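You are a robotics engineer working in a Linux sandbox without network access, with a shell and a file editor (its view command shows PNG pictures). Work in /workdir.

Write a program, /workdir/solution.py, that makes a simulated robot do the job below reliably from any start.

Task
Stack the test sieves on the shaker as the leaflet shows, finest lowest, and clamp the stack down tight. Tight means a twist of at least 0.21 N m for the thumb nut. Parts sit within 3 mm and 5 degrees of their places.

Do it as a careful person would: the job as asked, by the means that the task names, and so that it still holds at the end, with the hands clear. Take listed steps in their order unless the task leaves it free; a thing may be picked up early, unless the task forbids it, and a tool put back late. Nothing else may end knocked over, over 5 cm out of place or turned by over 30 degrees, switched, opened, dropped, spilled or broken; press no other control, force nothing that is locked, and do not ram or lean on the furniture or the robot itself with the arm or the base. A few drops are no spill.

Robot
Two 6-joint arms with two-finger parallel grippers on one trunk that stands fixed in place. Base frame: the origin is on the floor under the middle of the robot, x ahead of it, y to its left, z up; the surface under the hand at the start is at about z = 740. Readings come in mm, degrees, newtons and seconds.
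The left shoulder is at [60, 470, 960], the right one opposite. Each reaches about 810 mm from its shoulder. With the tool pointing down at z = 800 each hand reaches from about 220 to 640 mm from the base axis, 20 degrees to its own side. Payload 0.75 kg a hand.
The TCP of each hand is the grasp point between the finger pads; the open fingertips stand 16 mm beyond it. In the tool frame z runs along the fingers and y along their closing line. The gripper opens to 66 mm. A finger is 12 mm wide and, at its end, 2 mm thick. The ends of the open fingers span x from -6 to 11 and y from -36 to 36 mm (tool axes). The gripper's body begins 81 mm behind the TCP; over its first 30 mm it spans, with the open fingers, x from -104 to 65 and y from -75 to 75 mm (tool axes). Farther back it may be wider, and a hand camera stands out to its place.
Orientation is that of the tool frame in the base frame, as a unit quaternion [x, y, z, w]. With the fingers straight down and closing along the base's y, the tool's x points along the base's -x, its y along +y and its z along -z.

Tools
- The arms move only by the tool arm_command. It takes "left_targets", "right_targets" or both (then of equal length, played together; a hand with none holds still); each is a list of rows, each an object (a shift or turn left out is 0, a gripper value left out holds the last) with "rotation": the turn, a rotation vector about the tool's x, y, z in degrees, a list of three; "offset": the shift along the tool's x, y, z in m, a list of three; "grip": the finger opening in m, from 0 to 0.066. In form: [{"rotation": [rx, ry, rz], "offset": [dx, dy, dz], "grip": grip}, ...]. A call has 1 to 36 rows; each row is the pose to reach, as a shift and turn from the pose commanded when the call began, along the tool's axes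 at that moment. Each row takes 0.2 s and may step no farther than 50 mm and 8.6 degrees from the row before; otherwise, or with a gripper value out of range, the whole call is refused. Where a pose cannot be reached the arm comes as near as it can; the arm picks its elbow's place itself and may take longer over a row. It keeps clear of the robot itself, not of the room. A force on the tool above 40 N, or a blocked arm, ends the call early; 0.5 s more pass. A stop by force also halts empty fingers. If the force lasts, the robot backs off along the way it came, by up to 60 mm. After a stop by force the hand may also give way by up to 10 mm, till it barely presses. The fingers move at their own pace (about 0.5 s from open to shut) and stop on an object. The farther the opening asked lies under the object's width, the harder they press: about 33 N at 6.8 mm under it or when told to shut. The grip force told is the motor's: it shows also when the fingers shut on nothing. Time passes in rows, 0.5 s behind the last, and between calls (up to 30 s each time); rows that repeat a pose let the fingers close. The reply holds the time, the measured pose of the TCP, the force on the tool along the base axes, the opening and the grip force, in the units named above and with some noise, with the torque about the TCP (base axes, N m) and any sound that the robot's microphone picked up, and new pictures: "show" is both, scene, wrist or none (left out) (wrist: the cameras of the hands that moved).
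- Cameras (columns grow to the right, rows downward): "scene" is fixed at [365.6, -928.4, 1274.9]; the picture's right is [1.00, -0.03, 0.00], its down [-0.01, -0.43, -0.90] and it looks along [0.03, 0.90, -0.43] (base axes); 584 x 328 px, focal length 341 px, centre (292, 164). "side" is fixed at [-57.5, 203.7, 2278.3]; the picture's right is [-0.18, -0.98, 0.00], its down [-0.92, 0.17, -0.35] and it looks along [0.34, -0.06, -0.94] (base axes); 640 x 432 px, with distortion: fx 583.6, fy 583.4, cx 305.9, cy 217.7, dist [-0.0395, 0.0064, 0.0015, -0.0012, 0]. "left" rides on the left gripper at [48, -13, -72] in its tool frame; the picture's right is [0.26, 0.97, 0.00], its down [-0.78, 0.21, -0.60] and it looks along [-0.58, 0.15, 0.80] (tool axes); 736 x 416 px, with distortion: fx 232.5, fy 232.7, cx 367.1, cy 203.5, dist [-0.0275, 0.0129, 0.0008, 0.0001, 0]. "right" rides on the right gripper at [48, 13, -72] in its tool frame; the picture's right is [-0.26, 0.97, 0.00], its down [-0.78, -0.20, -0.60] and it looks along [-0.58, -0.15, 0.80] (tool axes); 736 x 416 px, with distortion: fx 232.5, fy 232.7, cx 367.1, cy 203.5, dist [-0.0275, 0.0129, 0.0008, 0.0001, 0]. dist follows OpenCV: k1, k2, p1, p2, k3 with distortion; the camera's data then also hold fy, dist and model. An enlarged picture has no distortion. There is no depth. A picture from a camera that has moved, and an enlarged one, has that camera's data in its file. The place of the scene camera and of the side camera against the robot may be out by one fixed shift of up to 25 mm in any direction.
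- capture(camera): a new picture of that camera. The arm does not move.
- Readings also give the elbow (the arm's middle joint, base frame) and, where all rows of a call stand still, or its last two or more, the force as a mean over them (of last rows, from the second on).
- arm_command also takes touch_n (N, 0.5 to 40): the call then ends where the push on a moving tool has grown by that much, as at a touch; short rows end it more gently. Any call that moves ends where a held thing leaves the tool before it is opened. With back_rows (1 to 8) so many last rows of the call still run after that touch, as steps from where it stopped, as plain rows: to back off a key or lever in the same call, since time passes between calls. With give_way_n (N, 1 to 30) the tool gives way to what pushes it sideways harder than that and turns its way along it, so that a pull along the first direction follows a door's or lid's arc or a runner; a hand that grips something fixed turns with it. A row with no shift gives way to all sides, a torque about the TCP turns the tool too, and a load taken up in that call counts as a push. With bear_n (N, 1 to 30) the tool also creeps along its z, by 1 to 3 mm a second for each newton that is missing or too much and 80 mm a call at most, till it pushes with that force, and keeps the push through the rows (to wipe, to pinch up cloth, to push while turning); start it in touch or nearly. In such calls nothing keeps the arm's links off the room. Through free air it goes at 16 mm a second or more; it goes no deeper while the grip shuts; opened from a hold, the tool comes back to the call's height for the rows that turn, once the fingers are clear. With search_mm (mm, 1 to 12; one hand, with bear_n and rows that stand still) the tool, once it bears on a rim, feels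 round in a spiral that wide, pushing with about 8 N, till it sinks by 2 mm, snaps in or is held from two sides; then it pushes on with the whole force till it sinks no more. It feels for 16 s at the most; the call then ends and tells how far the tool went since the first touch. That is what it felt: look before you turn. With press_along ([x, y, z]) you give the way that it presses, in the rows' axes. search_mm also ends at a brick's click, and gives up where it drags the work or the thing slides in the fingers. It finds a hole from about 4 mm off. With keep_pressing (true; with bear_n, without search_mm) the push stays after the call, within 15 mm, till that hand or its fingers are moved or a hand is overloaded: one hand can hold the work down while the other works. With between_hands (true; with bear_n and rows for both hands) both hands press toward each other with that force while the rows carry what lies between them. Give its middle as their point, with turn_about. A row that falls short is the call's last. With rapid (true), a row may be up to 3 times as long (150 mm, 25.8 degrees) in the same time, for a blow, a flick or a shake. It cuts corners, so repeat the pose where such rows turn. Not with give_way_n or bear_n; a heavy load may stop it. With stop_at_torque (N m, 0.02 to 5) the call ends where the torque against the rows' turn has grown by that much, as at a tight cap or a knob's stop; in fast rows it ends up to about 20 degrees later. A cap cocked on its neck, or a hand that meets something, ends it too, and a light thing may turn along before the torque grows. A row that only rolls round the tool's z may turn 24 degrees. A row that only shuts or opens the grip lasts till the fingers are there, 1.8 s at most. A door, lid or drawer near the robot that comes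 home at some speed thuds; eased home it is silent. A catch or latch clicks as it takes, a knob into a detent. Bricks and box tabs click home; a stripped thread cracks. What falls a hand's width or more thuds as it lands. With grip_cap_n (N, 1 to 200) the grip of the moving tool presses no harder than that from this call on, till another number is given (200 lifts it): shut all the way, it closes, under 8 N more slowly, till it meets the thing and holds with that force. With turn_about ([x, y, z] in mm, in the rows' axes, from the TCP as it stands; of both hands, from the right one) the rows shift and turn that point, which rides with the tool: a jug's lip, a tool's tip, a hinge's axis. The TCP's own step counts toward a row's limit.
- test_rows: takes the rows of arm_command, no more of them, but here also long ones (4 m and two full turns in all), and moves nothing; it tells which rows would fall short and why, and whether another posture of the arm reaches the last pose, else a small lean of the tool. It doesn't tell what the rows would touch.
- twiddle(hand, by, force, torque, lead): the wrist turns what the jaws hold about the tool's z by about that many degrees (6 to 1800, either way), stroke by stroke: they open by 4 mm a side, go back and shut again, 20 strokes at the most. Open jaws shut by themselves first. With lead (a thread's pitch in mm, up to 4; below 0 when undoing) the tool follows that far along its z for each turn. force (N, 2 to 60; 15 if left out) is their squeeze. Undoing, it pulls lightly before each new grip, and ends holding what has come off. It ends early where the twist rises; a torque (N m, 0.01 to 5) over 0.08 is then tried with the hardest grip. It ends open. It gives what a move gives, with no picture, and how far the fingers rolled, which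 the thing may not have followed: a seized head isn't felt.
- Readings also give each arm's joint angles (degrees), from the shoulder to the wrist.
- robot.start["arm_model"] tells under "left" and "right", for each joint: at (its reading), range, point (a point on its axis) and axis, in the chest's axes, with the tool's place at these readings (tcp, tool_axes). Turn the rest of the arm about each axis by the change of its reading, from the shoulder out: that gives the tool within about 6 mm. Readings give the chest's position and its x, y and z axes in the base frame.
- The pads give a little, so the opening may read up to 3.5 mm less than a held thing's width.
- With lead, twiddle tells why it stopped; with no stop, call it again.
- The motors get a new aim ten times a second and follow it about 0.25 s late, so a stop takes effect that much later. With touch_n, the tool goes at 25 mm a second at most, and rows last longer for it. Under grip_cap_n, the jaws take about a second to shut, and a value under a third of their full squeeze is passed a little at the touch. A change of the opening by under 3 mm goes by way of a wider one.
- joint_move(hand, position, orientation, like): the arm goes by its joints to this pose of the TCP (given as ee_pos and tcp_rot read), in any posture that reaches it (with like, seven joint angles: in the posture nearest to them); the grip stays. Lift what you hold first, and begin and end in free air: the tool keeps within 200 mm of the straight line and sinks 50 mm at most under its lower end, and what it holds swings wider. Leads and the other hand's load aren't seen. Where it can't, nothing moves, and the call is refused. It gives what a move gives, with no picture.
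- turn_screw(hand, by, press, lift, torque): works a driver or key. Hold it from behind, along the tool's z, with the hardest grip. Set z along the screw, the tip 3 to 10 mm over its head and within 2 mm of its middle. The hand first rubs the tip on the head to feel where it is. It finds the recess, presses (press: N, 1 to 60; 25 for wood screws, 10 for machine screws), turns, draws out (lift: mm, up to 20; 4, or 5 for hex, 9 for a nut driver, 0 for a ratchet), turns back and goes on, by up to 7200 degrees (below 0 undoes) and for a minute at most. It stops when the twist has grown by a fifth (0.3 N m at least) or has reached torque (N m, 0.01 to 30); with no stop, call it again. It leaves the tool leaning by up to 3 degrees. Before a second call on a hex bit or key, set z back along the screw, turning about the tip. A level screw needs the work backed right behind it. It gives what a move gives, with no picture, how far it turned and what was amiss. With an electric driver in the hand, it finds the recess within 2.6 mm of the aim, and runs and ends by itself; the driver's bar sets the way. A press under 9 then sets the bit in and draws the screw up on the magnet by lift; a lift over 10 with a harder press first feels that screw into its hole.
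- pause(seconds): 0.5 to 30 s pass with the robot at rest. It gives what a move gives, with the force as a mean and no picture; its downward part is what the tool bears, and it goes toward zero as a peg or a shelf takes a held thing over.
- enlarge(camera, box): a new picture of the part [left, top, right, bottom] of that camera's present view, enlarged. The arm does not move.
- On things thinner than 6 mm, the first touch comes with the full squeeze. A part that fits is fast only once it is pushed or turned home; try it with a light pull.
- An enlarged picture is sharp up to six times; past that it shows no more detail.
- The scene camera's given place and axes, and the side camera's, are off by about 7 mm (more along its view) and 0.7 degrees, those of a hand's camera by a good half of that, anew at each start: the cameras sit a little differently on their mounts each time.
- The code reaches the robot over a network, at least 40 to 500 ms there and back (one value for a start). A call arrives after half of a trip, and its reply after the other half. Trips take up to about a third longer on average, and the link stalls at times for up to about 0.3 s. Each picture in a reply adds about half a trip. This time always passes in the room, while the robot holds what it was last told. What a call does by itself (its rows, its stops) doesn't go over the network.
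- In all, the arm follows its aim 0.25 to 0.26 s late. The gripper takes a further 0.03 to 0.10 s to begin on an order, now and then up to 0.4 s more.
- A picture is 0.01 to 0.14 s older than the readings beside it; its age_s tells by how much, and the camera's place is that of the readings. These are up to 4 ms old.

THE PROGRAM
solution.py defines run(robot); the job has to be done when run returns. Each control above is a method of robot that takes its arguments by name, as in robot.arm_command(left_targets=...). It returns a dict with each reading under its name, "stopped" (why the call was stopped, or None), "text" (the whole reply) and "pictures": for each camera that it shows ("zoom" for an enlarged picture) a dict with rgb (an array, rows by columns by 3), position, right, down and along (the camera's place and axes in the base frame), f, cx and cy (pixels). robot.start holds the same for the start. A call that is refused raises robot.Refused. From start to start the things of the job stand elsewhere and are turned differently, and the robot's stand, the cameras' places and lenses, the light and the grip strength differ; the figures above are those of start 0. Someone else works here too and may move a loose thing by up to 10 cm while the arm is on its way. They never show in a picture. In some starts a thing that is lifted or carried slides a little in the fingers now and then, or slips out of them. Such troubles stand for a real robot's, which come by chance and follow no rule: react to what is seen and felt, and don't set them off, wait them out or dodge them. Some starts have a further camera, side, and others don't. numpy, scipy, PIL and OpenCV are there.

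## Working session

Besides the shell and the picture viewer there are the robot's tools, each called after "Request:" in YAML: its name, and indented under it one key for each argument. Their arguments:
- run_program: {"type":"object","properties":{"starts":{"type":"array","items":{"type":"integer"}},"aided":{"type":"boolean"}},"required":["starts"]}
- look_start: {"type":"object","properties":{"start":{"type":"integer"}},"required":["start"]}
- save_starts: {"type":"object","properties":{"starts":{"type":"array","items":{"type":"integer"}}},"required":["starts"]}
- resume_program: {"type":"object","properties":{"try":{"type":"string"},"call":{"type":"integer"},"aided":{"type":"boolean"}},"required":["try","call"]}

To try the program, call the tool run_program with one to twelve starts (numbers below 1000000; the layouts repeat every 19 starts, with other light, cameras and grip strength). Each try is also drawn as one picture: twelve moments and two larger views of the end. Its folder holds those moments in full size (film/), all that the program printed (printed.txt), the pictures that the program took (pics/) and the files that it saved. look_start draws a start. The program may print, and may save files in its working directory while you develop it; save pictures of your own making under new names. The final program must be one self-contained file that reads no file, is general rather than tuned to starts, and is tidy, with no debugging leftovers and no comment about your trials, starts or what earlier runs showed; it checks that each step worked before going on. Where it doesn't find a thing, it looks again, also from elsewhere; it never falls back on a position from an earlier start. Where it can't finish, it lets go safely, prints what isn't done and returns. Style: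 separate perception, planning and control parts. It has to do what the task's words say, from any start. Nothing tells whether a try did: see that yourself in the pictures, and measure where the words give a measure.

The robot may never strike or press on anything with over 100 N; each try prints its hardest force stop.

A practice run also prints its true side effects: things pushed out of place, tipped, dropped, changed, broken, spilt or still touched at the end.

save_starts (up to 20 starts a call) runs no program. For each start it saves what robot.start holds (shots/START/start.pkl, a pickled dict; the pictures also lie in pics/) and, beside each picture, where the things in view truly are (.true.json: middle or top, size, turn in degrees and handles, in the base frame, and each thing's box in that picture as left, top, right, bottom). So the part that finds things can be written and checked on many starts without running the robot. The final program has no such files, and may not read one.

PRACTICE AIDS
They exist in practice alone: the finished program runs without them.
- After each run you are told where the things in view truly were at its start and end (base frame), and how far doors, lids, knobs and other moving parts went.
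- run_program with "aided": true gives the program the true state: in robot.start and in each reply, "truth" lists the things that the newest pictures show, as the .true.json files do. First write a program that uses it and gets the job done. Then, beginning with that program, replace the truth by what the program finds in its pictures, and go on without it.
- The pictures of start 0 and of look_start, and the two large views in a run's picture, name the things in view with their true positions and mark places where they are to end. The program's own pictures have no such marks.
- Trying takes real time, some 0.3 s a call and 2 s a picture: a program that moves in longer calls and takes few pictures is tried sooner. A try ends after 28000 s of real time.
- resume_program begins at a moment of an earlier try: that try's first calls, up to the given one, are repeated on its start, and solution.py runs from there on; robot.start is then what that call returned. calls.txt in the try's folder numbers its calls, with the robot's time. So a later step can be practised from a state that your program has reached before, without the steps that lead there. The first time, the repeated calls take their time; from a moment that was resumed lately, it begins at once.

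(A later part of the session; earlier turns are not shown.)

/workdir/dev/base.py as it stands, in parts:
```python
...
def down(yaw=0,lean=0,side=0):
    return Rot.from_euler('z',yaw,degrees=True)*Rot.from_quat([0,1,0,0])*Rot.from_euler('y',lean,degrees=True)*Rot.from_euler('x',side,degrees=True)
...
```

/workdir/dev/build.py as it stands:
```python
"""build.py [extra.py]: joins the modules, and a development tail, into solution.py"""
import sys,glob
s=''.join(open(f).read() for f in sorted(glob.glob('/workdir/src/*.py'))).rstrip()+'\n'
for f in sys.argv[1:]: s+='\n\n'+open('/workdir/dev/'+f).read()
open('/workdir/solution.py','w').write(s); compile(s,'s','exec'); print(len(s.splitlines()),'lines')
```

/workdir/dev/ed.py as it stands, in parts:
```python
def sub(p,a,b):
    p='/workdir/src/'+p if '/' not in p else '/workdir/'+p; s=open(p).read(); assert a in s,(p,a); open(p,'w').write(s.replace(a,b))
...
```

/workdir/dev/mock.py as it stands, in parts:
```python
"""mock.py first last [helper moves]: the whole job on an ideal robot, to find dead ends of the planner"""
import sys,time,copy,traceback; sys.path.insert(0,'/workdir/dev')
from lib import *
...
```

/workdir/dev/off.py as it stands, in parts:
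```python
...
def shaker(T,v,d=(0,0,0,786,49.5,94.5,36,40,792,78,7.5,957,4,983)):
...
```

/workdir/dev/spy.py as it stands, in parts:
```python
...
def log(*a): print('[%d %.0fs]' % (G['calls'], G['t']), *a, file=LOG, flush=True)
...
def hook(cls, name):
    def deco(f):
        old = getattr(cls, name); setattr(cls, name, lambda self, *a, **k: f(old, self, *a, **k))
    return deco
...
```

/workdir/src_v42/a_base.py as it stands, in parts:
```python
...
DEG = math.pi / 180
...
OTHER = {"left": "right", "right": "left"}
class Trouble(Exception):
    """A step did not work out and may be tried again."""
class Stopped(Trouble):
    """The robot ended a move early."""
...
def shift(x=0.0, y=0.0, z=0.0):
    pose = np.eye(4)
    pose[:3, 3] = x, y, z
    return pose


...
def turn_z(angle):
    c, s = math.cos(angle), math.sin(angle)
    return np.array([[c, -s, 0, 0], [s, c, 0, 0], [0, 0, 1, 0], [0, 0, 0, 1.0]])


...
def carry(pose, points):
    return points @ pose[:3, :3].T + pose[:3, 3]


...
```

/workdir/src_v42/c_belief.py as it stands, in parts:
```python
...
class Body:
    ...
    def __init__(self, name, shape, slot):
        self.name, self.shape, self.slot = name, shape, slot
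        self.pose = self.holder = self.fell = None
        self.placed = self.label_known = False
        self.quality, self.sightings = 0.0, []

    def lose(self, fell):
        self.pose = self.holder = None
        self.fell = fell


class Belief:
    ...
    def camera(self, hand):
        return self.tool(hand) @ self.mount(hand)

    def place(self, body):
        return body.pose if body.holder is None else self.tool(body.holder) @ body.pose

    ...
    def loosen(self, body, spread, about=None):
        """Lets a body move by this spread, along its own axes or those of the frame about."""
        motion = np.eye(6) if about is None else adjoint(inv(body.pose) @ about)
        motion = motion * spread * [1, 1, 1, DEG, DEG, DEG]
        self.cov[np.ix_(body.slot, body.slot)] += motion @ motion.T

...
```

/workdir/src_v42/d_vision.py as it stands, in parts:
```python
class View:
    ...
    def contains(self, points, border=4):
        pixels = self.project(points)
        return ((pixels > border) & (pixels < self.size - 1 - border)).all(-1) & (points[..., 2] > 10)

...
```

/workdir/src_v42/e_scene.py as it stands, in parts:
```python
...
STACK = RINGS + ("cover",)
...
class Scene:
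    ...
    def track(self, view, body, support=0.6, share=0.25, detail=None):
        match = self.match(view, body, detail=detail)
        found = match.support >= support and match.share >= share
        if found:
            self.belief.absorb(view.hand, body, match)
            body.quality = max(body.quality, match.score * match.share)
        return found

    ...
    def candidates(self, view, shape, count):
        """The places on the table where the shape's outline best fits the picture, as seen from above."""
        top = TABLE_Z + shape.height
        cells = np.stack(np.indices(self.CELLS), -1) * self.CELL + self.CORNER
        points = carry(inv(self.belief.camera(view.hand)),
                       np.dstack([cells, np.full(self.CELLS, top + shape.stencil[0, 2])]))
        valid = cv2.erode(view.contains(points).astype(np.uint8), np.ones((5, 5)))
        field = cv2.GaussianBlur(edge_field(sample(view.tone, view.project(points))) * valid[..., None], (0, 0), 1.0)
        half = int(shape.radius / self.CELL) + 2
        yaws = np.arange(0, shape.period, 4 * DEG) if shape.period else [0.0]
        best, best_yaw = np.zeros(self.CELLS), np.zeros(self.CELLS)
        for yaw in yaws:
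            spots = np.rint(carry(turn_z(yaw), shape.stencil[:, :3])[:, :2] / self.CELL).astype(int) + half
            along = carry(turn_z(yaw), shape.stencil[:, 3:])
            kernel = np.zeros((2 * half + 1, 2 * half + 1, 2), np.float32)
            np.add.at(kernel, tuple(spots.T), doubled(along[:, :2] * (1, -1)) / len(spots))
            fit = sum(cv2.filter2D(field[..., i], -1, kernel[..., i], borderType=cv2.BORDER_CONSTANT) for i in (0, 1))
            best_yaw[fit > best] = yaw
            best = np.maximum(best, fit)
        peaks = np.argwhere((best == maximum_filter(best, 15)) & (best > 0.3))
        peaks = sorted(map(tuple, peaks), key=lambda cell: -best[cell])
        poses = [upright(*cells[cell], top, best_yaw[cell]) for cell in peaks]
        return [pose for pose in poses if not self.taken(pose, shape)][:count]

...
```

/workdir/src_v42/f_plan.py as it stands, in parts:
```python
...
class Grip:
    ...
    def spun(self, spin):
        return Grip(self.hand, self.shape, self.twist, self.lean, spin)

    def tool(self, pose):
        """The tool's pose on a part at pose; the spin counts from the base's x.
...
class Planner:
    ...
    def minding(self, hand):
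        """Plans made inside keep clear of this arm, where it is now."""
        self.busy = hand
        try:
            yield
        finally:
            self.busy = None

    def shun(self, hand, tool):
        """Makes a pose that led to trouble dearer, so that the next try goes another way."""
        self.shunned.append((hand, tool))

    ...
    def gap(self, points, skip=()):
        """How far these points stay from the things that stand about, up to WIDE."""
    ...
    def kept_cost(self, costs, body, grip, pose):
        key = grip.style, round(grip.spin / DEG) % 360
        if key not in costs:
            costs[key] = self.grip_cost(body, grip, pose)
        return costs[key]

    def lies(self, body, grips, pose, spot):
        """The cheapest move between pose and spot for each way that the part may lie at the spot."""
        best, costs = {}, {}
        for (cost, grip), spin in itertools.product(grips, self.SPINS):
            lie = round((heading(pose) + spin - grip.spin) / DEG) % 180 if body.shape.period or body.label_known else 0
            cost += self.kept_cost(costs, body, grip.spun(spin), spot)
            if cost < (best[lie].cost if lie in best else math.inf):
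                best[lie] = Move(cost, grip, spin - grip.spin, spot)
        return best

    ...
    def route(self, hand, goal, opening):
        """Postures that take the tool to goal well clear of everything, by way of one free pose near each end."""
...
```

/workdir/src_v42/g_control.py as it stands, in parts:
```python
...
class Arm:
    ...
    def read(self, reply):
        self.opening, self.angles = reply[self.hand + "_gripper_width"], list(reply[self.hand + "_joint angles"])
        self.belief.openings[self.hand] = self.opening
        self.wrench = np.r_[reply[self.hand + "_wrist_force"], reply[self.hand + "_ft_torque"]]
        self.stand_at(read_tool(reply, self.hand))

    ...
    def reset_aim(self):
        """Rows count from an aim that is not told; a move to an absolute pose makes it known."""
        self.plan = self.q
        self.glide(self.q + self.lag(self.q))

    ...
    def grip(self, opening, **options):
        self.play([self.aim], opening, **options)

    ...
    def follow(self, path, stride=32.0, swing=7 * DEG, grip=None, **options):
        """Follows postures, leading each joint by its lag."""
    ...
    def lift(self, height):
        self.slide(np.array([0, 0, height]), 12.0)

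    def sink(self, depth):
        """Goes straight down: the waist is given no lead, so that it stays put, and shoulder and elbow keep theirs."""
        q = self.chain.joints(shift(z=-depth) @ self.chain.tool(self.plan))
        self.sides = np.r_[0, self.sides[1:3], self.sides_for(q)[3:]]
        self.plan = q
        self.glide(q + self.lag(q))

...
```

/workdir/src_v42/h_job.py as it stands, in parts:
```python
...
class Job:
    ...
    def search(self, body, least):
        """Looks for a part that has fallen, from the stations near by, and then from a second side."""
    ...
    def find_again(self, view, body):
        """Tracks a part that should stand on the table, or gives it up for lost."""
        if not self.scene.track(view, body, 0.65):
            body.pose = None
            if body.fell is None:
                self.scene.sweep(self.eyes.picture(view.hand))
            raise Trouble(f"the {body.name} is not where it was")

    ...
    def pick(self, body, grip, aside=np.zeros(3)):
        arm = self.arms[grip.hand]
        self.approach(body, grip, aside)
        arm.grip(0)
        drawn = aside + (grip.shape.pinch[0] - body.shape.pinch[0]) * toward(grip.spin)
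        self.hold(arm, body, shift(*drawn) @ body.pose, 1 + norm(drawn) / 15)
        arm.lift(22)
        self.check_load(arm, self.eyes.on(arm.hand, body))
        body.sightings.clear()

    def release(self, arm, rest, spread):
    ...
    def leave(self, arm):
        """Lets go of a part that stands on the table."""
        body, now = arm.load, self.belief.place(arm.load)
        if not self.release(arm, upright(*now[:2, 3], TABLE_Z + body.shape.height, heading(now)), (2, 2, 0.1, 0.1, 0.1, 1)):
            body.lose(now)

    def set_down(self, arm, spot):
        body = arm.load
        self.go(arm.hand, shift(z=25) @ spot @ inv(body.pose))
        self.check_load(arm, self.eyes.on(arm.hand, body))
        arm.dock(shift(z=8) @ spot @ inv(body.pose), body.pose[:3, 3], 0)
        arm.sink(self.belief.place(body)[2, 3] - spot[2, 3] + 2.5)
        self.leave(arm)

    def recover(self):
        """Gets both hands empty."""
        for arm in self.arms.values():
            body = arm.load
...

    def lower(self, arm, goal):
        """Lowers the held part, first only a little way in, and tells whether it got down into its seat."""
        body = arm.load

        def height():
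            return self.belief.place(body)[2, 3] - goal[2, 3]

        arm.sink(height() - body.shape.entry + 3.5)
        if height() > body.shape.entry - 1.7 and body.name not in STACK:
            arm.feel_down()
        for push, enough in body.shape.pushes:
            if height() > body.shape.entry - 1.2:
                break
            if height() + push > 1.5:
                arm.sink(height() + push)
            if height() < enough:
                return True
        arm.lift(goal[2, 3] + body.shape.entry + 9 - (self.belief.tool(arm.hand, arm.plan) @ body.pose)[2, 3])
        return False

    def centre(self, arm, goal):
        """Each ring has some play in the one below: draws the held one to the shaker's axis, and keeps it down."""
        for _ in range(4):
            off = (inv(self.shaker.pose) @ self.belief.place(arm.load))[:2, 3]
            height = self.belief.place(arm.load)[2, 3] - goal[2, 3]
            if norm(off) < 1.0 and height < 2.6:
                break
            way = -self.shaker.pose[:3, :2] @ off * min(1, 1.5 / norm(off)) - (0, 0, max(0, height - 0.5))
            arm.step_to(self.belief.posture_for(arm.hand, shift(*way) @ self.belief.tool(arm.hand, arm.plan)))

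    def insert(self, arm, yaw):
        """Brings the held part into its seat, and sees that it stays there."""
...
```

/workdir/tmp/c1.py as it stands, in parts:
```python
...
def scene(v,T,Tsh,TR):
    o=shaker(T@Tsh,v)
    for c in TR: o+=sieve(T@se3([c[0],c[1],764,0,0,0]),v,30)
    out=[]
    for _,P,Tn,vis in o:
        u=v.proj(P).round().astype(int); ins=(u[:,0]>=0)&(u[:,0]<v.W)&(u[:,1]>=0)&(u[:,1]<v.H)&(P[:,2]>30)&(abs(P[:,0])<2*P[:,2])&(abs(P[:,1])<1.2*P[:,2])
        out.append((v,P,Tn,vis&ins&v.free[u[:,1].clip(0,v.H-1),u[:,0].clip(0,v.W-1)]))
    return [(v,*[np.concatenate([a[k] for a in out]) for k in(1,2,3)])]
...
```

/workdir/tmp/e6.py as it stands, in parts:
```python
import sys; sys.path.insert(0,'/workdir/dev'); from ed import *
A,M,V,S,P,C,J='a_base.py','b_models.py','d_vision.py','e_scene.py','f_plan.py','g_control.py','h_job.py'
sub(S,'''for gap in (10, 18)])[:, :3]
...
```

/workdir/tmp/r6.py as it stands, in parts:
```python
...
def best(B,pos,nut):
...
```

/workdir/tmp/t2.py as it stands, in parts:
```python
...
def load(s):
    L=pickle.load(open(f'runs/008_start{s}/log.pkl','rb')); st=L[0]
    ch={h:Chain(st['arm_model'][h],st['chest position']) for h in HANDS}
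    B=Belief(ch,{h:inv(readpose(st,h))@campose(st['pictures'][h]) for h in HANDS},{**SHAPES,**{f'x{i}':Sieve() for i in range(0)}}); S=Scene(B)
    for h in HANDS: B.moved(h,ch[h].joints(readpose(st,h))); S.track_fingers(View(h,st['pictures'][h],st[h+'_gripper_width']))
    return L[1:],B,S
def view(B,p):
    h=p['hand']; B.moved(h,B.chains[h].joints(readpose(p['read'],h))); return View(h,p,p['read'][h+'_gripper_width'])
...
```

```bash
cd /workdir && cat tmp/q1.py | head -30; cat dev/snap.py | head -60; sed -n '/stack black/,/stack cover/p' runs/043_start102/log.txt | grep -E "look|track (red|orange|shaker)|LOWER|rests" | cut -c1-150 | head -120
```

```text
import pickle,sys,numpy as np
from numpy.linalg import inv
np.set_printoptions(precision=1,suppress=True,linewidth=200)
for f in sys.argv[1:]:
    S=pickle.load(open(f+'/mark_end.pkl','rb'));B=S['bodies'];sh=B['shaker']['pose']
    print(f[-12:],' '.join('%s'%(inv(sh)@B[n]['pose'])[:2,3] for n in ("pan", "purple", "blue", "green", "yellow", "orange", "red", "black","cover","yoke") if B[n]['pose'] is not None))
"""loads a saved look"""
from lib import *
class FakeChain(Chain):
    def __init__(s,d): s.__dict__.update(d)
def belief_of(S):
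    B=Belief({h:FakeChain(S['chains'][h]) for h in HANDS},S['mounts'],SHAPES); B.errors=S['errors']; B.postures=S['postures']; B.cov=S['cov']; B.openings=S.get('openings',{h:S['arms'][h]['opening'] for h in HANDS})
    for n,d in S['bodies'].items(): B.bodies[n].__dict__.update(d)
    return B
def snap(f,n):
    d=pickle.load(open(f'/workdir/runs/{f}/s{n:03d}.pkl','rb')); B=belief_of(d['state'])
    v=View(d['hand'],dict(rgb=cv2.imdecode(d['png'],1),f=d['f'][0],fy=d['f'][1],cx=d['c'][0]+.5,cy=d['c'][1]+.5,dist=d['dist']),d['opening'])
    return v,B,d
def sixs(T): s=to_step(T); return np.r_[s[:3],s[3:]/DEG]
[218 319s]   look 60 right [200.   2. 560. 205.]
[220 322s]   look 61 right [200.   0. 573. 211.]
[222 324s]   look 62 right [ 21.   0. 463. 250.]
[225 326s]   look 63 right [ 34.   3. 475. 253.]
[229 330s]   look 64 right [ 45.  48. 487. 298.]
[231 339s]   look 65 right [ 37.  48. 479. 298.]
[231 339s]     track shaker OK sup 1.00 sh 0.08 sc 0.86 [ 0.12  0.72 -0.02  0.06  0.01 -0.  ]
[231 339s]     track orange FAIL sup 0.00 sh 0.05 sc -inf [-0.  0.  0. -0. -0. -0.]
[231 339s]     track red OK sup 0.85 sh 0.65 sc 0.63 [-0.32  0.09 -0.03  0.04 -0.06 -0.11]
[234 341s]   look 66 right [ 38.  47. 480. 297.]
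[234 341s]     track shaker OK sup 1.00 sh 0.09 sc 0.83 [ 0.13 -0.28 -0.13 -0.04  0.06 -0.09]
[234 341s]     track orange OK sup 0.75 sh 0.25 sc 0.51 [ 0.28 -0.4  -0.12  0.02  0.   -0.15]
[234 341s]     track red OK sup 0.96 sh 0.54 sc 0.65 [ 0.06 -0.29  0.09 -0.02  0.11 -0.01]
[243 349s]  LOWER black True
[250 356s]   look 67 right [ 25.   0. 466. 250.]
[250 356s]  rests True [ 2.33  0.14  2.68  0.8  -6.88 -0.01]
[253 370s]   look 68 left [160   0 576 235]
[253 370s]     track shaker OK sup 0.98 sh 0.75 sc 0.76 [-0.6   0.05  0.26  0.1   0.15  0.06]
[255 375s]   look 69 left [168.   4. 525. 206.]
[257 376s]   look 70 left [167.   3. 525. 205.]
[259 380s]   look 71 left [165.   1. 524. 204.]
[261 383s]   look 72 left [ 61.   0. 503. 250.]
[264 385s]   look 73 left [ 40.   0. 482. 250.]
[268 389s]   look 74 left [ 25.   0. 466. 250.]
[270 394s]   look 75 left [ 35.   0. 476. 250.]
[270 394s]     track shaker OK sup 0.95 sh 0.14 sc 0.79 [ 0.2  -0.33  0.34 -0.01  0.06 -0.02]
[270 394s]     track orange OK sup 0.75 sh 0.18 sc 0.47 [ 0.92  0.25 -0.05 -0.03  0.19 -0.15]
[270 394s]     track red OK sup 0.74 sh 0.38 sc 0.47 [-0.23  0.15  0.03 -0.05 -0.05 -0.02]
[273 396s]   look 76 left [ 35.   0. 477. 250.]
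[273 396s]     track shaker OK sup 0.95 sh 0.14 sc 0.76 [ 0.01 -0.05 -0.1  -0.03 -0.    0.13]
[273 396s]     track orange FAIL sup 0.68 sh 0.20 sc 0.42 [ 0.63  0.34  0.   -0.04  0.11 -0.07]
[273 396s]     track red FAIL sup 0.60 sh 0.26 sc 0.41 [-0.47  0.02 -0.01 -0.01 -0.09 -0.03]
[279 402s]  LOWER black True
[282 404s]   look 77 left [ 64.   0. 506. 250.]
[282 404s]  rests True [-0.5  -0.89  2.29  3.11  7.64 -0.1 ]
[284 413s]   look 78 left [160   0 576 235]
[284 413s]     track shaker OK sup 0.98 sh 0.76 sc 0.77 [-0.66  0.03 -0.05  0.15  0.17  0.03]
[286 417s]   look 79 left [162.   0. 525. 205.]
[288 419s]   look 80 left [163.   0. 526. 205.]
[290 422s]   look 81 left [159.   0. 529. 209.]
[292 426s]   look 82 left [230.   0. 665. 246.]
[295 428s]   look 83 left [227.  29. 668. 278.]
[303 434s]   look 84 left [233.  44. 674. 294.]
[305 439s]   look 85 left [235.  41. 677. 291.]
[305 439s]     track shaker OK sup 0.89 sh 0.08 sc 0.71 [ 0.2   0.38  0.2   0.05 -0.03  0.08]
[305 439s]     track orange FAIL sup 0.62 sh 0.19 sc 0.39 [-0.33  0.18  0.23 -0.05 -0.03  0.03]
[305 439s]     track red FAIL sup 0.67 sh 0.44 sc 0.37 [ 0.48  1.48 -0.32 -0.06  0.08  0.16]
[308 441s]   look 86 left [235.  41. 677. 291.]
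[308 441s]     track shaker OK sup 0.96 sh 0.10 sc 0.74 [ 0.15  0.57  0.03  0.07 -0.03  0.02]
[308 441s]     track orange FAIL sup 0.62 sh 0.18 sc 0.38 [ 0.1   0.52  0.2  -0.07  0.03 -0.06]
[308 441s]     track red FAIL sup 0.54 sh 0.33 sc 0.35 [ 0.78  0.59 -0.27 -0.1   0.21  0.11]
[316 449s]  LOWER black True
[323 454s]   look 87 left [216.  11. 657. 261.]
[323 454s]  rests True [-0.18 -0.23  1.94  5.66  1.27 -0.06]
[325 465s]   look 88 left [160   0 576 235]
[325 465s]     track shaker OK sup 0.98 sh 0.76 sc 0.77 [-0.5   0.13 -0.    0.14  0.14  0.03]
[327 469s]   look 89 left [164.   5. 523. 207.]
[329 471s]   look 90 left [166.   1. 523. 203.]
[331 473s]   look 91 left [223.   0. 654. 244.]
[334 475s]   look 92 left [224.  22. 665. 271.]
[338 478s]   look 93 left [235.  42. 676. 292.]
[340 481s]   look 94 left [235.  41. 677. 290.]
[340 481s]     track shaker OK sup 0.98 sh 0.16 sc 0.78 [ 0.26  0.17  0.05  0.08 -0.02 -0.04]
[340 481s]     track orange FAIL sup 0.62 sh 0.25 sc 0.35 [-0.44 -0.3  -0.14  0.05 -0.07 -0.04]
[340 481s]     track red OK sup 0.73 sh 0.42 sc 0.39 [-0.16  0.99 -0.18 -0.15 -0.02  0.02]
[343 484s]   look 95 left [235.  41. 677. 290.]
[343 484s]     track shaker OK sup 0.98 sh 0.16 sc 0.80 [ 0.24 -0.44  0.2   0.05  0.01 -0.21]
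[343 484s]     track orange FAIL sup 0.67 sh 0.25 sc 0.39 [-0.49 -0.3   0.03  0.03 -0.08 -0.03]
[343 484s]     track red OK sup 0.70 sh 0.36 sc 0.42 [ 0.09  0.79  0.09 -0.11  0.05 -0.  ]
[351 491s]  LOWER black False
[352 491s]   look 96 left [235.  40. 677. 290.]
[352 491s]     track shaker OK sup 1.00 sh 0.16 sc 0.82 [-0.01 -0.15  0.21  0.08  0.05 -0.13]
[352 491s]     track orange FAIL sup 0.68 sh 0.22 sc 0.40 [-0.37 -0.05  0.03  0.01 -0.06 -0.04]
[352 491s]     track red OK sup 0.94 sh 0.44 sc 0.65 [-1.07  1.08 -0.21 -0.12 -0.17  0.1 ]
[355 493s]   look 97 left [235.  41. 677. 291.]
[355 493s]     track shaker OK sup 0.98 sh 0.16 sc 0.75 [ 0.47 -0.42  0.35 -0.01 -0.1  -0.11]
[355 493s]     track orange FAIL sup 0.67 sh 0.23 sc 0.43 [-0.    0.21 -0.02 -0.02 -0.   -0.  ]
[355 493s]     track red OK sup 0.88 sh 0.32 sc 0.59 [-0.29  0.33 -0.14 -0.03 -0.05  0.01]
[358 496s]   look 98 left [237.  42. 678. 292.]
[358 496s]     track shaker OK sup 0.93 sh 0.16 sc 0.76 [ 0.25 -0.57 -0.12  0.12  0.07 -0.23]
[358 496s]     track orange FAIL sup 0.68 sh 0.22 sc 0.43 [ 0.08 -0.21 -0.08  0.01  0.01  0.01]
[358 496s]     track red OK sup 0.84 sh 0.31 sc 0.55 [-0.66  0.94 -0.04 -0.12 -0.1   0.05]
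[369 505s]   look 99 left [235.  42. 677. 291.]
[369 505s]     track shaker OK sup 0.98 sh 0.15 sc 0.81 [ 0.17 -0.15  0.05  0.17  0.07 -0.15]
[369 505s]     track orange FAIL sup 0.62 sh 0.23 sc 0.38 [-0.03  0.13 -0.02 -0.03 -0.   -0.  ]
[369 505s]     track red OK sup 0.90 sh 0.34 sc 0.59 [-0.85  1.04  0.04 -0.16 -0.17  0.07]
[375 510s]  LOWER black True
[379 513s]   look 100 left [219.  10. 660. 260.]
[379 513s]  rests True [ 0.29  0.06 -0.45 -0.16  0.15  0.  ]
```

```bash
cd /workdir && cat > tmp/ed1.py <<'EOF'
import sys; sys.path.insert(0,'/workdir/dev')
from ed import *
sub('f_plan.py','''            cost += self.kept_cost(costs, body, grip.spun(spin), spot)
            if cost < (best[lie].cost if lie in best else math.inf):
''','''            if body.shape.period and self.gap(carry(spot @ turn_z(lie * DEG), body.shape.stencil[::3, :3]), (body,)) < 14:
                continue
            cost += self.kept_cost(costs, body, grip.spun(spin), spot)
            if cost < (best[lie].cost if lie in best else math.inf):
''')
sub('e_scene.py','''        valid = cv2.erode(view.contains(points).astype(np.uint8), np.ones((5, 5)))
''','''        steep = self.belief.camera(view.hand)[2, 3] - top > 0.3 * norm(points, axis=2)
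        valid = cv2.erode((view.contains(points) & steep).astype(np.uint8), np.ones((5, 5)))
''')
sub('h_job.py','''        arm.sink(self.belief.place(body)[2, 3] - spot[2, 3] + 2.5)
        self.leave(arm)
''','''        arm.sink(self.belief.place(body)[2, 3] - spot[2, 3] + 2.5)
        if self.belief.place(body)[2, 3] > spot[2, 3] + 4.5:
            self.planner.shun(arm.hand, arm.tool())
            raise Trouble(f"something lies under the {body.name}")
        self.leave(arm)
''')
sub('h_job.py','''        """Tracks a part that should stand on the table, or gives it up for lost."""
        if not self.scene.track(view, body, 0.65):
            body.pose = None
            if body.fell is None:
''','''        """Tracks a part that should stand on the table, or gives it up for lost; one missed twice may lie askew."""
        if not self.scene.track(view, body, 0.65):
            body.lose(body.missed if body.fell is None else body.fell)
            if body.fell is None:
''')
EOF
python tmp/ed1.py; grep -n "lose\|\.fell" src/*.py; grep -h " release " runs/04[13]_*/log.txt | wc -l; python - <<'EOF'
import re,glob,numpy as np
z=[]
for f in glob.glob('/workdir/runs/04[13]_*/log.txt')+glob.glob('/workdir/runs/03[3-9]_*/log.txt'):
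    L=open(f).read().splitlines(); mode=None
    for l in L:
        if ' set_down' in l: mode='s'
        if ' insert' in l: mode='i'
        m=re.search(r' release (\w+)( nut)? \[(.*)\]',l)
        if m and mode=='s':
            v=[float(x) for x in m.group(3).split()]; z.append((v[2],m.group(1),f[14:26])); mode=None
z.sort(); print(len(z)); print(z[-14:]); print(z[:4])
EOF
```

```text
src/c_belief.py:12:        self.pose = self.holder = self.fell = None
src/c_belief.py:16:    def lose(self, fell):
src/c_belief.py:18:        self.fell = fell
src/h_job.py:55:        if body.pose is not None or body.fell is None:
src/h_job.py:57:        x, y = body.fell[:2, 3]
src/h_job.py:58:        rests = np.r_[self.scene.rests(body.shape, (x, y)), [body.fell]]
src/h_job.py:87:        """Takes a close look at a part on the table, from elsewhere than these eyes; returns the picture."""
src/h_job.py:127:            body.lose(body.missed if body.fell is None else body.fell)
src/h_job.py:128:            if body.fell is None:
src/h_job.py:165:        """Notes that the fingers have closed on a part, which is now about at pose."""
src/h_job.py:166:        arm.load, body.placed, body.fell = body, False, None
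src/h_job.py:192:            body.lose(now)
src/h_job.py:212:                body.lose(self.belief.place(body))
src/h_job.py:254:            close = arm.near(tool, spot, 2.5, 4, 2 * DEG)
src/h_job.py:257:            elif arm.settle(tool, spot, 0.65, 1.8, 1.0 * DEG) and close:
src/h_job.py:316:            body.lose(body.pose)
src/h_job.py:348:            body.placed, body.fell = False, body.pose
src/h_job.py:349:        if body.fell is not None:
src/h_job.py:568:            cover.placed, cover.fell = False, cover.pose
239
213
[(1.48, 'pan', '035_start11/'), (1.51, 'pan', '035_start11/'), (1.82, 'pan', '035_start11/'), (1.87, 'pan', '035_start11/'), (2.15, 'pan', '035_start11/'), (2.21, 'pan', '035_start11/'), (2.75, 'pan', '035_start17/'), (2.77, 'pan', '035_start0/l'), (4.24, 'pan', '035_start17/'), (6.47, 'yoke', '043_start104'), (7.3, 'yoke', '043_start108'), (7.59, 'yoke', '041_start108'), (8.2, 'yoke', '043_start36/'), (10.8, 'pan', '035_start12/')]
[(-3.92, 'green', '041_start105'), (-2.1, 'orange', '041_start105'), (-1.55, 'pan', '035_start17/'), (-1.55, 'yoke', '033_start16/')]
```

```bash
cd /workdir && cat > tmp/ed2.py <<'EOF'
import sys; sys.path.insert(0,'/workdir/dev')
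from ed import *
sub('h_job.py','''        """Tracks a part that should stand on the table, or gives it up for lost; one missed twice may lie askew."""
        if not self.scene.track(view, body, 0.65):
            body.lose(body.missed if body.fell is None else body.fell)
''','''        """Tracks a part that should stand on the table, or gives it up for lost."""
        if not self.scene.track(view, body, 0.65):
            body.miss()
''')
sub('c_belief.py','''        self.quality, self.sightings = 0.0, []
''','''        self.quality, self.sightings, self.misses = 0.0, [], []
''')
sub('c_belief.py','''        self.fell = fell
''','''        self.fell = fell

    def miss(self):
        """The part is not where it was thought to be. Missed twice, it may lie askew at the first place."""
        self.misses.append(self.pose)
        self.lose(self.misses[0] if self.fell is None and len(self.misses) > 1 else self.fell)
''')
sub('h_job.py','''        body.sightings.clear()
''','''        body.sightings, body.misses = [], []
''')
sub('h_job.py','''        arm.sink(height() - body.shape.entry + 3.5)
''','''        if body.name in STACK:
            self.jolt()
        arm.sink(height() - body.shape.entry + 3.5)
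''')
sub('h_job.py','''    def lower(self, arm, goal):
''','''    def jolt(self):
        """Notes that the stacked rings may be pushed about: each has some play in the one below."""
        for count, name in enumerate(STACK, 1):
            if self.bodies[name].placed:
                self.belief.loosen(self.bodies[name], (0.2 * count, 0.2 * count, 0, 0, 0, 0))

    def lower(self, arm, goal):
''')
sub('h_job.py','''        """Each ring has some play in the one below: draws the held one to the shaker's axis, and keeps it down."""
''','''        """Draws the held ring, and those below it, to the shaker's axis, and keeps it down."""
''')
EOF
python tmp/ed2.py && python dev/build.py spy.py && cat dev/mock.py | head -80
```

```text
2463 lines
"""mock.py first last [helper moves]: the whole job on an ideal robot, to find dead ends of the planner"""
import sys,time,copy,traceback; sys.path.insert(0,'/workdir/dev')
from lib import *
names=list(STACK)+['yoke']+list(NUTS)
W={}; OUT=[]; V=int(__import__('os').environ.get('V',0))
def log(*a):
    OUT.append(' '.join(map(str,a)))
    if V: print(*a,flush=True)
def hook(cls,name):
    def deco(f):
        old=getattr(cls,name); setattr(cls,name,lambda self,*a,**k:f(old,self,*a,**k))
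    return deco
class Robot:
    class Refused(Exception): pass
def arrive(arm):
    arm.q=arm.plan; arm.belief.moved(arm.hand,arm.q); arm.aim_known=True; W['calls']+=1
    if arm.chain.room(arm.q)<-6*DEG and W['room']>-6: log('  LIMIT',arm.hand,arm.q/DEG)
    W['room']=arm.chain.room(arm.q)/DEG
@hook(Arm,'play')
def _(old,self,aims,grip=None,**o):
    self.shut=self.shut if grip is None else grip==0
    if grip is not None: self.opening=self.belief.openings[self.hand]=grip if grip or not self.load else self.opening
    arrive(self)
Arm.glide=lambda self,aim:arrive(self)
Arm.feel_down=lambda self:None
@hook(Eyes,'picture')
def _(old,self,hand,box=None):
    v=copy.copy(self.lenses[hand])
    if box is not None:
        k=v.size[0]/(box[2]-box[0]); v.focal=v.focal*k; v.centre=(v.centre-box[:2])*k
    return v
def there(body): return norm(W['true'][body.name][:2,3]-body.pose[:2,3])<(45 if W.get('raked')==body.name else 15)
def helper(job,body):
    rng=W['rng']; P=job.planner; old=W['true'][body.name]; keep={n:b.pose for n,b in job.bodies.items()}
    for n in names:
        if not job.bodies[n].placed and not job.bodies[n].holder: job.bodies[n].pose=W['true'][n]
    back,P.backdrop=P.backdrop,None
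    for _ in range(200):
        new=shift(*rng.uniform(50,100)*toward(rng.uniform(0,7)))@old
        pts=carry(new,body.shape.stencil[:,:3])*(1,1,0)+(0,0,746)
        if pts[:,0].min()>255 and (pts[:,0].max()<690 or new[1,3]<keep['shaker'][1,3]) and P.gap(pts,(body,))>10: W['true'][body.name]=new; log('HELPER',body.name,old[:2,3],'->',new[:2,3]); break
    P.backdrop=back
    for n,p in keep.items(): job.bodies[n].pose=p
@hook(Job,'approach')
def _(old,self,body,*a):
    if body.name in W['victims'] and W['rng'].random()<.8: W['victims'].remove(body.name); helper(self,body)
    old(self,body,*a)
@hook(Scene,'track')
def _(old,self,view,body,*a,**k):
    if body.name in ('shaker','fingers') or body.placed or body.holder: return True
    if not there(body): return False
    body.pose=body.pose.copy(); body.pose[:2,3]=W['true'][body.name][:2,3]; return True
@hook(Scene,'track_load')
def _(old,self,view,body):
    W['held']+=1
    if W['held']==2 and W['rng'].random()<.08:
        s=W['rng'].normal(size=6)*(2,.3,2,1.5*DEG,5*DEG,2*DEG); body.pose=Fingers.pinch@to_pose(s)@inv(Fingers.pinch)@body.pose; log('SLIP',body.name)
    return True
@hook(Job,'hold')
def _(old,self,arm,body,pose,doubt):
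    old(self,arm,body,pose@to_pose(W['rng'].normal(size=6)*(.7,.7,.7,.7*DEG,.7*DEG,.5*DEG)),doubt); arm.opening=self.belief.openings[arm.hand]=body.shape.width-.5; W['held']=0
@hook(Job,'release')
def _(old,self,arm,rest,spread):
    W['true'][arm.load.name]=rest; return old(self,arm,rest,spread)
@hook(Belief,'assume')
def _(old,self,body,pose,spread,holder=None):
    if spread[0]==18: W['true'][body.name]=shift(*W['rng'].normal(size=2)*5)@pose; W['raked']=body.name
    old(self,body,pose,spread,holder)
@hook(Scene,'sweep')
def _(old,self,view):
    for n in ['shaker']+names:
        b=self.bodies[n]
        if b.placed or b.holder or n!='shaker' and self.bodies['shaker'].pose is None: continue
        if b.pose is not None and self.shown(view,b)>.8 and not there(b): b.pose=None
        if b.pose is None:
            b.pose=W['true'][n]; b.label_known=False
            if n in RINGS: b.pose=upright(*b.pose[:3,3])
            if self.shown(view,b)<(.4 if n=='shaker' else .7): b.pose=None
@hook(Scene,'read_label')
def _(old,self,view,body):
```

```bash
cd /workdir && cat > dev/t_slip.py <<'EOF'
@hook(Job, 'travel')
def _(old, self, arm, goal, opening=None):
    rng = G.setdefault('rng', np.random.default_rng(int(abs(self.robot.start['left_ee_pos'][0]) * 100)))
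    if not arm.load or self.rake_rest or rng.random() > 0.22 or G.setdefault('drops', []).count(arm.load.name) > 0:
        return old(self, arm, goal, opening)
    if not arm.aim_known: arm.reset_aim()
    with self.planner.minding(OTHER[arm.hand]):
        path = self.planner.route(arm.hand, goal, arm.opening)
    at = np.array([(self.belief.tool(arm.hand, q) @ arm.load.pose)[:3, 3] for q in path])
    s = np.r_[0, np.cumsum(norm(np.diff(at, axis=0), axis=1))]
    i = int(np.searchsorted(s, rng.random() * s[-1])); G['drops'].append(arm.load.name)
    arm.follow(path[:i + 1]); arm.grip(arm.load.shape.opening); self.robot.pause(seconds=1); arm.lift(20); arm.grip(0)
    log('DROP', arm.load.name, 'from', (inv(self.shaker.pose) @ shift(*at[i]))[:3, 3], at[i])
    raise Stopped('injected')
EOF
python dev/build.py spy.py t_slip.py
```

```text
2479 lines
```

Request:
run_program:
  starts: [36,0,1,2,6,11,12,14]

```text
start 36: the program ran to its end; ended at 1501 s after 918 calls; force stops 0; side effects: none; picture: runs/044_start36/film.png
truly, at the start (base frame, mm): catch pan middle [628.0, 411.0, 752.0], turned 117.0 degrees; test sieve middle [462.0, -100.0, 752.0], turned 54.0 degrees; test sieve middle [432.0, 264.0, 752.0], turned 132.0 degrees; test sieve middle [616.0, -191.0, 752.0], turned 90.0 degrees; test sieve middle [586.0, 294.0, 752.0], turned 159.0 degrees; test sieve middle [447.0, -246.0, 752.0], turned -62.0 degrees; test sieve middle [485.0, 427.0, 752.0], turned 9.0 degrees; test sieve middle [667.0, -60.0, 752.0], turned -151.0 degrees; sieve cover middle [555.0, 577.0, 753.0], turned -109.0 degrees; clamp yoke middle [573.0, -353.0, 747.0], turned -171.0 degrees; thumb nut middle [429.0, 165.0, 749.0], turned 20.0 degrees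; thumb nut middle [666.0, 78.0, 749.0], turned -79.0 degrees
truly, at the end (base frame, mm): catch pan middle [540.0, 90.0, 798.0], turned 58.0 degrees; test sieve middle [540.0, 91.0, 816.0], turned 116.0 degrees; test sieve middle [540.0, 91.0, 834.0], turned -91.0 degrees; test sieve middle [540.0, 91.0, 852.0], turned -95.0 degrees; test sieve middle [539.0, 91.0, 870.0], turned 90.0 degrees; test sieve middle [539.0, 90.0, 887.0], turned 89.0 degrees; test sieve middle [540.0, 90.0, 905.0], turned -91.0 degrees; test sieve middle [540.0, 91.0, 923.0], turned -101.0 degrees; sieve cover middle [540.0, 91.0, 943.0], turned -130.0 degrees; clamp yoke middle [540.0, 90.0, 965.0], turned -90.0 degrees; thumb nut middle [540.0, 168.0, 981.0], turned -33.0 degrees; thumb nut middle [540.0, 12.0, 981.0], turned 41.0 degrees
The sieves are stacked and clamped.

start 0: the program ran to its end; ended at 1237 s after 802 calls; force stops 0; side effects: none; picture: runs/044_start0/film.png
truly, at the start (base frame, mm): catch pan middle [408.0, 396.0, 752.0], turned 129.0 degrees; test sieve middle [492.0, -106.0, 752.0], turned -23.0 degrees; test sieve middle [334.0, 263.0, 752.0], turned -137.0 degrees; test sieve middle [561.0, -237.0, 752.0], turned 145.0 degrees; test sieve middle [585.0, 254.0, 752.0], turned -15.0 degrees; test sieve middle [380.0, -232.0, 752.0], turned 4.0 degrees; test sieve middle [461.0, 272.0, 752.0], turned -30.0 degrees; test sieve middle [341.0, 77.0, 752.0], turned -62.0 degrees; sieve cover middle [550.0, 438.0, 753.0], turned 21.0 degrees; clamp yoke middle [444.0, -385.0, 747.0], turned 144.0 degrees; thumb nut middle [621.0, 72.0, 749.0], turned -150.0 degrees; thumb nut middle [302.0, -266.0, 749.0], turned -118.0 degrees
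truly, at the end (base frame, mm): catch pan middle [490.0, 90.0, 798.0], turned 24.0 degrees; test sieve middle [490.0, 90.0, 816.0], turned -93.0 degrees; test sieve middle [490.0, 91.0, 834.0], turned 92.0 degrees; test sieve middle [491.0, 91.0, 852.0], turned 88.0 degrees; test sieve middle [491.0, 90.0, 870.0], turned 86.0 degrees; test sieve middle [490.0, 90.0, 887.0], turned 89.0 degrees; test sieve middle [490.0, 90.0, 905.0], turned 89.0 degrees; test sieve middle [489.0, 90.0, 923.0], turned -95.0 degrees; sieve cover middle [490.0, 90.0, 943.0], turned 3.0 degrees; clamp yoke middle [490.0, 91.0, 965.0], turned -91.0 degrees; thumb nut middle [490.0, 168.0, 981.0], turned -86.0 degrees; thumb nut middle [490.0, 12.0, 981.0], turned 154.0 degrees
The sieves are stacked and clamped.

start 1: the program ran to its end; ended at 1315 s after 647 calls; force stops 0; side effects: none; picture: runs/044_start1/film.png
truly, at the start (base frame, mm): catch pan middle [561.0, 424.0, 752.0], turned -82.0 degrees; test sieve middle [433.0, -159.0, 752.0], turned -3.0 degrees; test sieve middle [402.0, 238.0, 752.0], turned -73.0 degrees; test sieve middle [536.0, -298.0, 752.0], turned -116.0 degrees; test sieve middle [589.0, 242.0, 752.0], turned 178.0 degrees; test sieve middle [331.0, -304.0, 752.0], turned -87.0 degrees; test sieve middle [419.0, 382.0, 752.0], turned 171.0 degrees; test sieve middle [639.0, -103.0, 752.0], turned 55.0 degrees; sieve cover middle [459.0, 537.0, 753.0], turned 42.0 degrees; clamp yoke middle [464.0, -491.0, 747.0], turned -19.0 degrees; thumb nut middle [372.0, -10.0, 749.0], turned -112.0 degrees; thumb nut middle [348.0, 107.0, 749.0], turned -180.0 degrees
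truly, at the end (base frame, mm): catch pan middle [490.0, 40.0, 798.0], turned -159.0 degrees; test sieve middle [489.0, 40.0, 816.0], turned -86.0 degrees; test sieve middle [489.0, 41.0, 834.0], turned 89.0 degrees; test sieve middle [489.0, 40.0, 852.0], turned -101.0 degrees; test sieve middle [489.0, 40.0, 870.0], turned 90.0 degrees; test sieve middle [490.0, 40.0, 887.0], turned 90.0 degrees; test sieve middle [490.0, 39.0, 905.0], turned -90.0 degrees; test sieve middle [490.0, 40.0, 923.0], turned 82.0 degrees; sieve cover middle [490.0, 40.0, 943.0], turned -62.0 degrees; clamp yoke middle [489.0, 39.0, 965.0], turned 90.0 degrees; thumb nut middle [490.0, -38.0, 981.0], turned -105.0 degrees; thumb nut middle [490.0, 118.0, 981.0], turned 156.0 degrees
The sieves are stacked and clamped.

start 2: the program ran to its end; ended at 1337 s after 680 calls; force stops 0; side effects: none; picture: runs/044_start2/film.png
truly, at the start (base frame, mm): catch pan middle [529.0, 547.0, 752.0], turned -15.0 degrees; test sieve middle [345.0, 2.0, 752.0], turned -102.0 degrees; test sieve middle [447.0, 427.0, 752.0], turned 150.0 degrees; test sieve middle [556.0, -125.0, 752.0], turned -99.0 degrees; test sieve middle [589.0, 408.0, 752.0], turned 153.0 degrees; test sieve middle [352.0, -109.0, 752.0], turned -99.0 degrees; test sieve middle [405.0, 563.0, 752.0], turned 121.0 degrees; test sieve middle [463.0, -1.0, 752.0], turned 2.0 degrees; sieve cover middle [578.0, 681.0, 753.0], turned 101.0 degrees; clamp yoke middle [413.0, -275.0, 747.0], turned 69.0 degrees; thumb nut middle [315.0, 209.0, 749.0], turned 157.0 degrees; thumb nut middle [307.0, 304.0, 749.0], turned 69.0 degrees
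truly, at the end (base frame, mm): catch pan middle [490.0, 190.0, 798.0], turned -104.0 degrees; test sieve middle [490.0, 190.0, 816.0], turned -114.0 degrees; test sieve middle [491.0, 190.0, 834.0], turned 90.0 degrees; test sieve middle [491.0, 191.0, 852.0], turned -89.0 degrees; test sieve middle [491.0, 190.0, 870.0], turned 106.0 degrees; test sieve middle [491.0, 190.0, 887.0], turned -91.0 degrees; test sieve middle [491.0, 190.0, 905.0], turned 88.0 degrees; test sieve middle [491.0, 190.0, 923.0], turned 104.0 degrees; sieve cover middle [491.0, 190.0, 943.0], turned 42.0 degrees; clamp yoke middle [490.0, 191.0, 965.0], turned 91.0 degrees; thumb nut middle [490.0, 112.0, 981.0], turned 70.0 degrees; thumb nut middle [490.0, 268.0, 981.0], turned 46.0 degrees
The sieves are stacked and clamped.

start 6: the program ran to its end; ended at 931 s after 460 calls; force stops 0; side effects: sieve yoke on the floor; picture: runs/044_start6/film.png
truly, at the start (base frame, mm): catch pan middle [578.0, 234.0, 752.0], turned -61.0 degrees; test sieve middle [412.0, -146.0, 752.0], turned -138.0 degrees; test sieve middle [447.0, 265.0, 752.0], turned -170.0 degrees; test sieve middle [584.0, -241.0, 752.0], turned -5.0 degrees; test sieve middle [332.0, 69.0, 752.0], turned -71.0 degrees; test sieve middle [374.0, -273.0, 752.0], turned -97.0 degrees; test sieve middle [340.0, 268.0, 752.0], turned -178.0 degrees; test sieve middle [629.0, -107.0, 752.0], turned 138.0 degrees; sieve cover middle [556.0, 516.0, 753.0], turned 57.0 degrees; clamp yoke middle [496.0, -358.0, 747.0], turned -4.0 degrees; thumb nut middle [602.0, 30.0, 749.0], turned -158.0 degrees; thumb nut middle [291.0, -52.0, 749.0], turned -120.0 degrees
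truly, at the end (base frame, mm): catch pan middle [490.0, 40.0, 798.0], turned 65.0 degrees; test sieve middle [490.0, 40.0, 816.0], turned 176.0 degrees; test sieve middle [490.0, 40.0, 834.0], turned -90.0 degrees; test sieve middle [490.0, 40.0, 852.0], turned -88.0 degrees; test sieve middle [490.0, 40.0, 870.0], turned -88.0 degrees; test sieve middle [490.0, 40.0, 887.0], turned 89.0 degrees; test sieve middle [490.0, 40.0, 905.0], turned -86.0 degrees; test sieve middle [490.0, 40.0, 923.0], turned 87.0 degrees; sieve cover middle [490.0, 40.0, 943.0], turned 12.0 degrees; clamp yoke middle [369.0, -52.0, 7.0], turned 149.0 degrees; thumb nut middle [339.0, -113.0, 749.0], turned -123.0 degrees; thumb nut middle [150.0, -71.0, 61.0], turned 32.0 degrees
Not finished: the yoke does not come within reach. Left: yoke not in place, first nut not in place, second nut not in place, first nut not tight, second nut not tight.

start 11: the program ran to its end; ended at 1897 s after 947 calls; force stops 0; side effects: none; picture: runs/044_start11/film.png
truly, at the start (base frame, mm): catch pan middle [442.0, 242.0, 752.0], turned 120.0 degrees; test sieve middle [335.0, 20.0, 752.0], turned 120.0 degrees; test sieve middle [316.0, 144.0, 752.0], turned -70.0 degrees; test sieve middle [591.0, -203.0, 752.0], turned -89.0 degrees; test sieve middle [567.0, 234.0, 752.0], turned -133.0 degrees; test sieve middle [471.0, -447.0, 752.0], turned 137.0 degrees; test sieve middle [336.0, 383.0, 752.0], turned 161.0 degrees; test sieve middle [338.0, -166.0, 752.0], turned 126.0 degrees; sieve cover middle [462.0, 436.0, 753.0], turned 137.0 degrees; clamp yoke middle [412.0, -351.0, 747.0], turned 7.0 degrees; thumb nut middle [644.0, 54.0, 749.0], turned -15.0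 degrees; thumb nut middle [545.0, -115.0, 749.0], turned 131.0 degrees
truly, at the end (base frame, mm): catch pan middle [490.0, 39.0, 798.0], turned -101.0 degrees; test sieve middle [490.0, 39.0, 816.0], turned -88.0 degrees; test sieve middle [491.0, 38.0, 834.0], turned 90.0 degrees; test sieve middle [491.0, 38.0, 852.0], turned -93.0 degrees; test sieve middle [491.0, 38.0, 870.0], turned -96.0 degrees; test sieve middle [491.0, 39.0, 887.0], turned 87.0 degrees; test sieve middle [491.0, 39.0, 905.0], turned -95.0 degrees; test sieve middle [490.0, 40.0, 923.0], turned 93.0 degrees; sieve cover middle [490.0, 39.0, 943.0], turned 31.0 degrees; clamp yoke middle [490.0, 41.0, 965.0], turned 90.0 degrees; thumb nut middle [490.0, 118.0, 981.0], turned 6.0 degrees; thumb nut middle [490.0, -38.0, 981.0], turned 62.0 degrees
The sieves are stacked and clamped.

start 12: the program ran to its end; ended at 1389 s after 801 calls; force stops 0; side effects: none; picture: runs/044_start12/film.png
truly, at the start (base frame, mm): catch pan middle [474.0, 327.0, 752.0], turned 108.0 degrees; test sieve middle [436.0, -224.0, 752.0], turned -72.0 degrees; test sieve middle [330.0, 105.0, 752.0], turned 155.0 degrees; test sieve middle [666.0, -180.0, 752.0], turned -46.0 degrees; test sieve middle [485.0, 206.0, 752.0], turned 44.0 degrees; test sieve middle [322.0, -303.0, 752.0], turned -12.0 degrees; test sieve middle [353.0, 386.0, 752.0], turned 78.0 degrees; test sieve middle [536.0, -105.0, 752.0], turned 73.0 degrees; sieve cover middle [449.0, 504.0, 753.0], turned 156.0 degrees; clamp yoke middle [465.0, -448.0, 747.0], turned 125.0 degrees; thumb nut middle [594.0, 59.0, 749.0], turned -164.0 degrees; thumb nut middle [406.0, -129.0, 749.0], turned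 145.0 degrees
truly, at the end (base frame, mm): catch pan middle [490.0, 39.0, 798.0], turned -143.0 degrees; test sieve middle [491.0, 39.0, 816.0], turned 93.0 degrees; test sieve middle [492.0, 39.0, 834.0], turned -90.0 degrees; test sieve middle [491.0, 39.0, 852.0], turned -93.0 degrees; test sieve middle [491.0, 39.0, 870.0], turned 92.0 degrees; test sieve middle [490.0, 39.0, 887.0], turned -90.0 degrees; test sieve middle [490.0, 39.0, 905.0], turned 90.0 degrees; test sieve middle [490.0, 39.0, 923.0], turned 95.0 degrees; sieve cover middle [490.0, 40.0, 943.0], turned 51.0 degrees; clamp yoke middle [490.0, 39.0, 965.0], turned -91.0 degrees; thumb nut middle [490.0, -38.0, 981.0], turned 166.0 degrees; thumb nut middle [490.0, 118.0, 981.0], turned 105.0 degrees
The sieves are stacked and clamped.

start 14: the program ran to its end; ended at 1609 s after 769 calls; force stops 0; side effects: none; picture: runs/044_start14/film.png
truly, at the start (base frame, mm): catch pan middle [480.0, 534.0, 752.0], turned 91.0 degrees; test sieve middle [444.0, -18.0, 752.0], turned -98.0 degrees; test sieve middle [375.0, 203.0, 752.0], turned 171.0 degrees; test sieve middle [614.0, -85.0, 752.0], turned -81.0 degrees; test sieve middle [602.0, 431.0, 752.0], turned -158.0 degrees; test sieve middle [486.0, -149.0, 752.0], turned 125.0 degrees; test sieve middle [368.0, 539.0, 752.0], turned 21.0 degrees; test sieve middle [678.0, 84.0, 752.0], turned -11.0 degrees; sieve cover middle [596.0, 640.0, 753.0], turned 30.0 degrees; clamp yoke middle [464.0, -265.0, 747.0], turned 13.0 degrees; thumb nut middle [408.0, 90.0, 749.0], turned 112.0 degrees; thumb nut middle [443.0, 347.0, 749.0], turned -160.0 degrees
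truly, at the end (base frame, mm): catch pan middle [540.0, 190.0, 798.0], turned 6.0 degrees; test sieve middle [540.0, 190.0, 816.0], turned -90.0 degrees; test sieve middle [540.0, 190.0, 834.0], turned 90.0 degrees; test sieve middle [541.0, 191.0, 852.0], turned -87.0 degrees; test sieve middle [541.0, 190.0, 870.0], turned 97.0 degrees; test sieve middle [541.0, 190.0, 887.0], turned 93.0 degrees; test sieve middle [540.0, 190.0, 905.0], turned -88.0 degrees; test sieve middle [540.0, 190.0, 923.0], turned 93.0 degrees; sieve cover middle [540.0, 190.0, 943.0], turned -30.0 degrees; clamp yoke middle [541.0, 190.0, 965.0], turned 90.0 degrees; thumb nut middle [540.0, 112.0, 981.0], turned 60.0 degrees; thumb nut middle [540.0, 268.0, 981.0], turned 177.0 degrees
The sieves are stacked and clamped.
```

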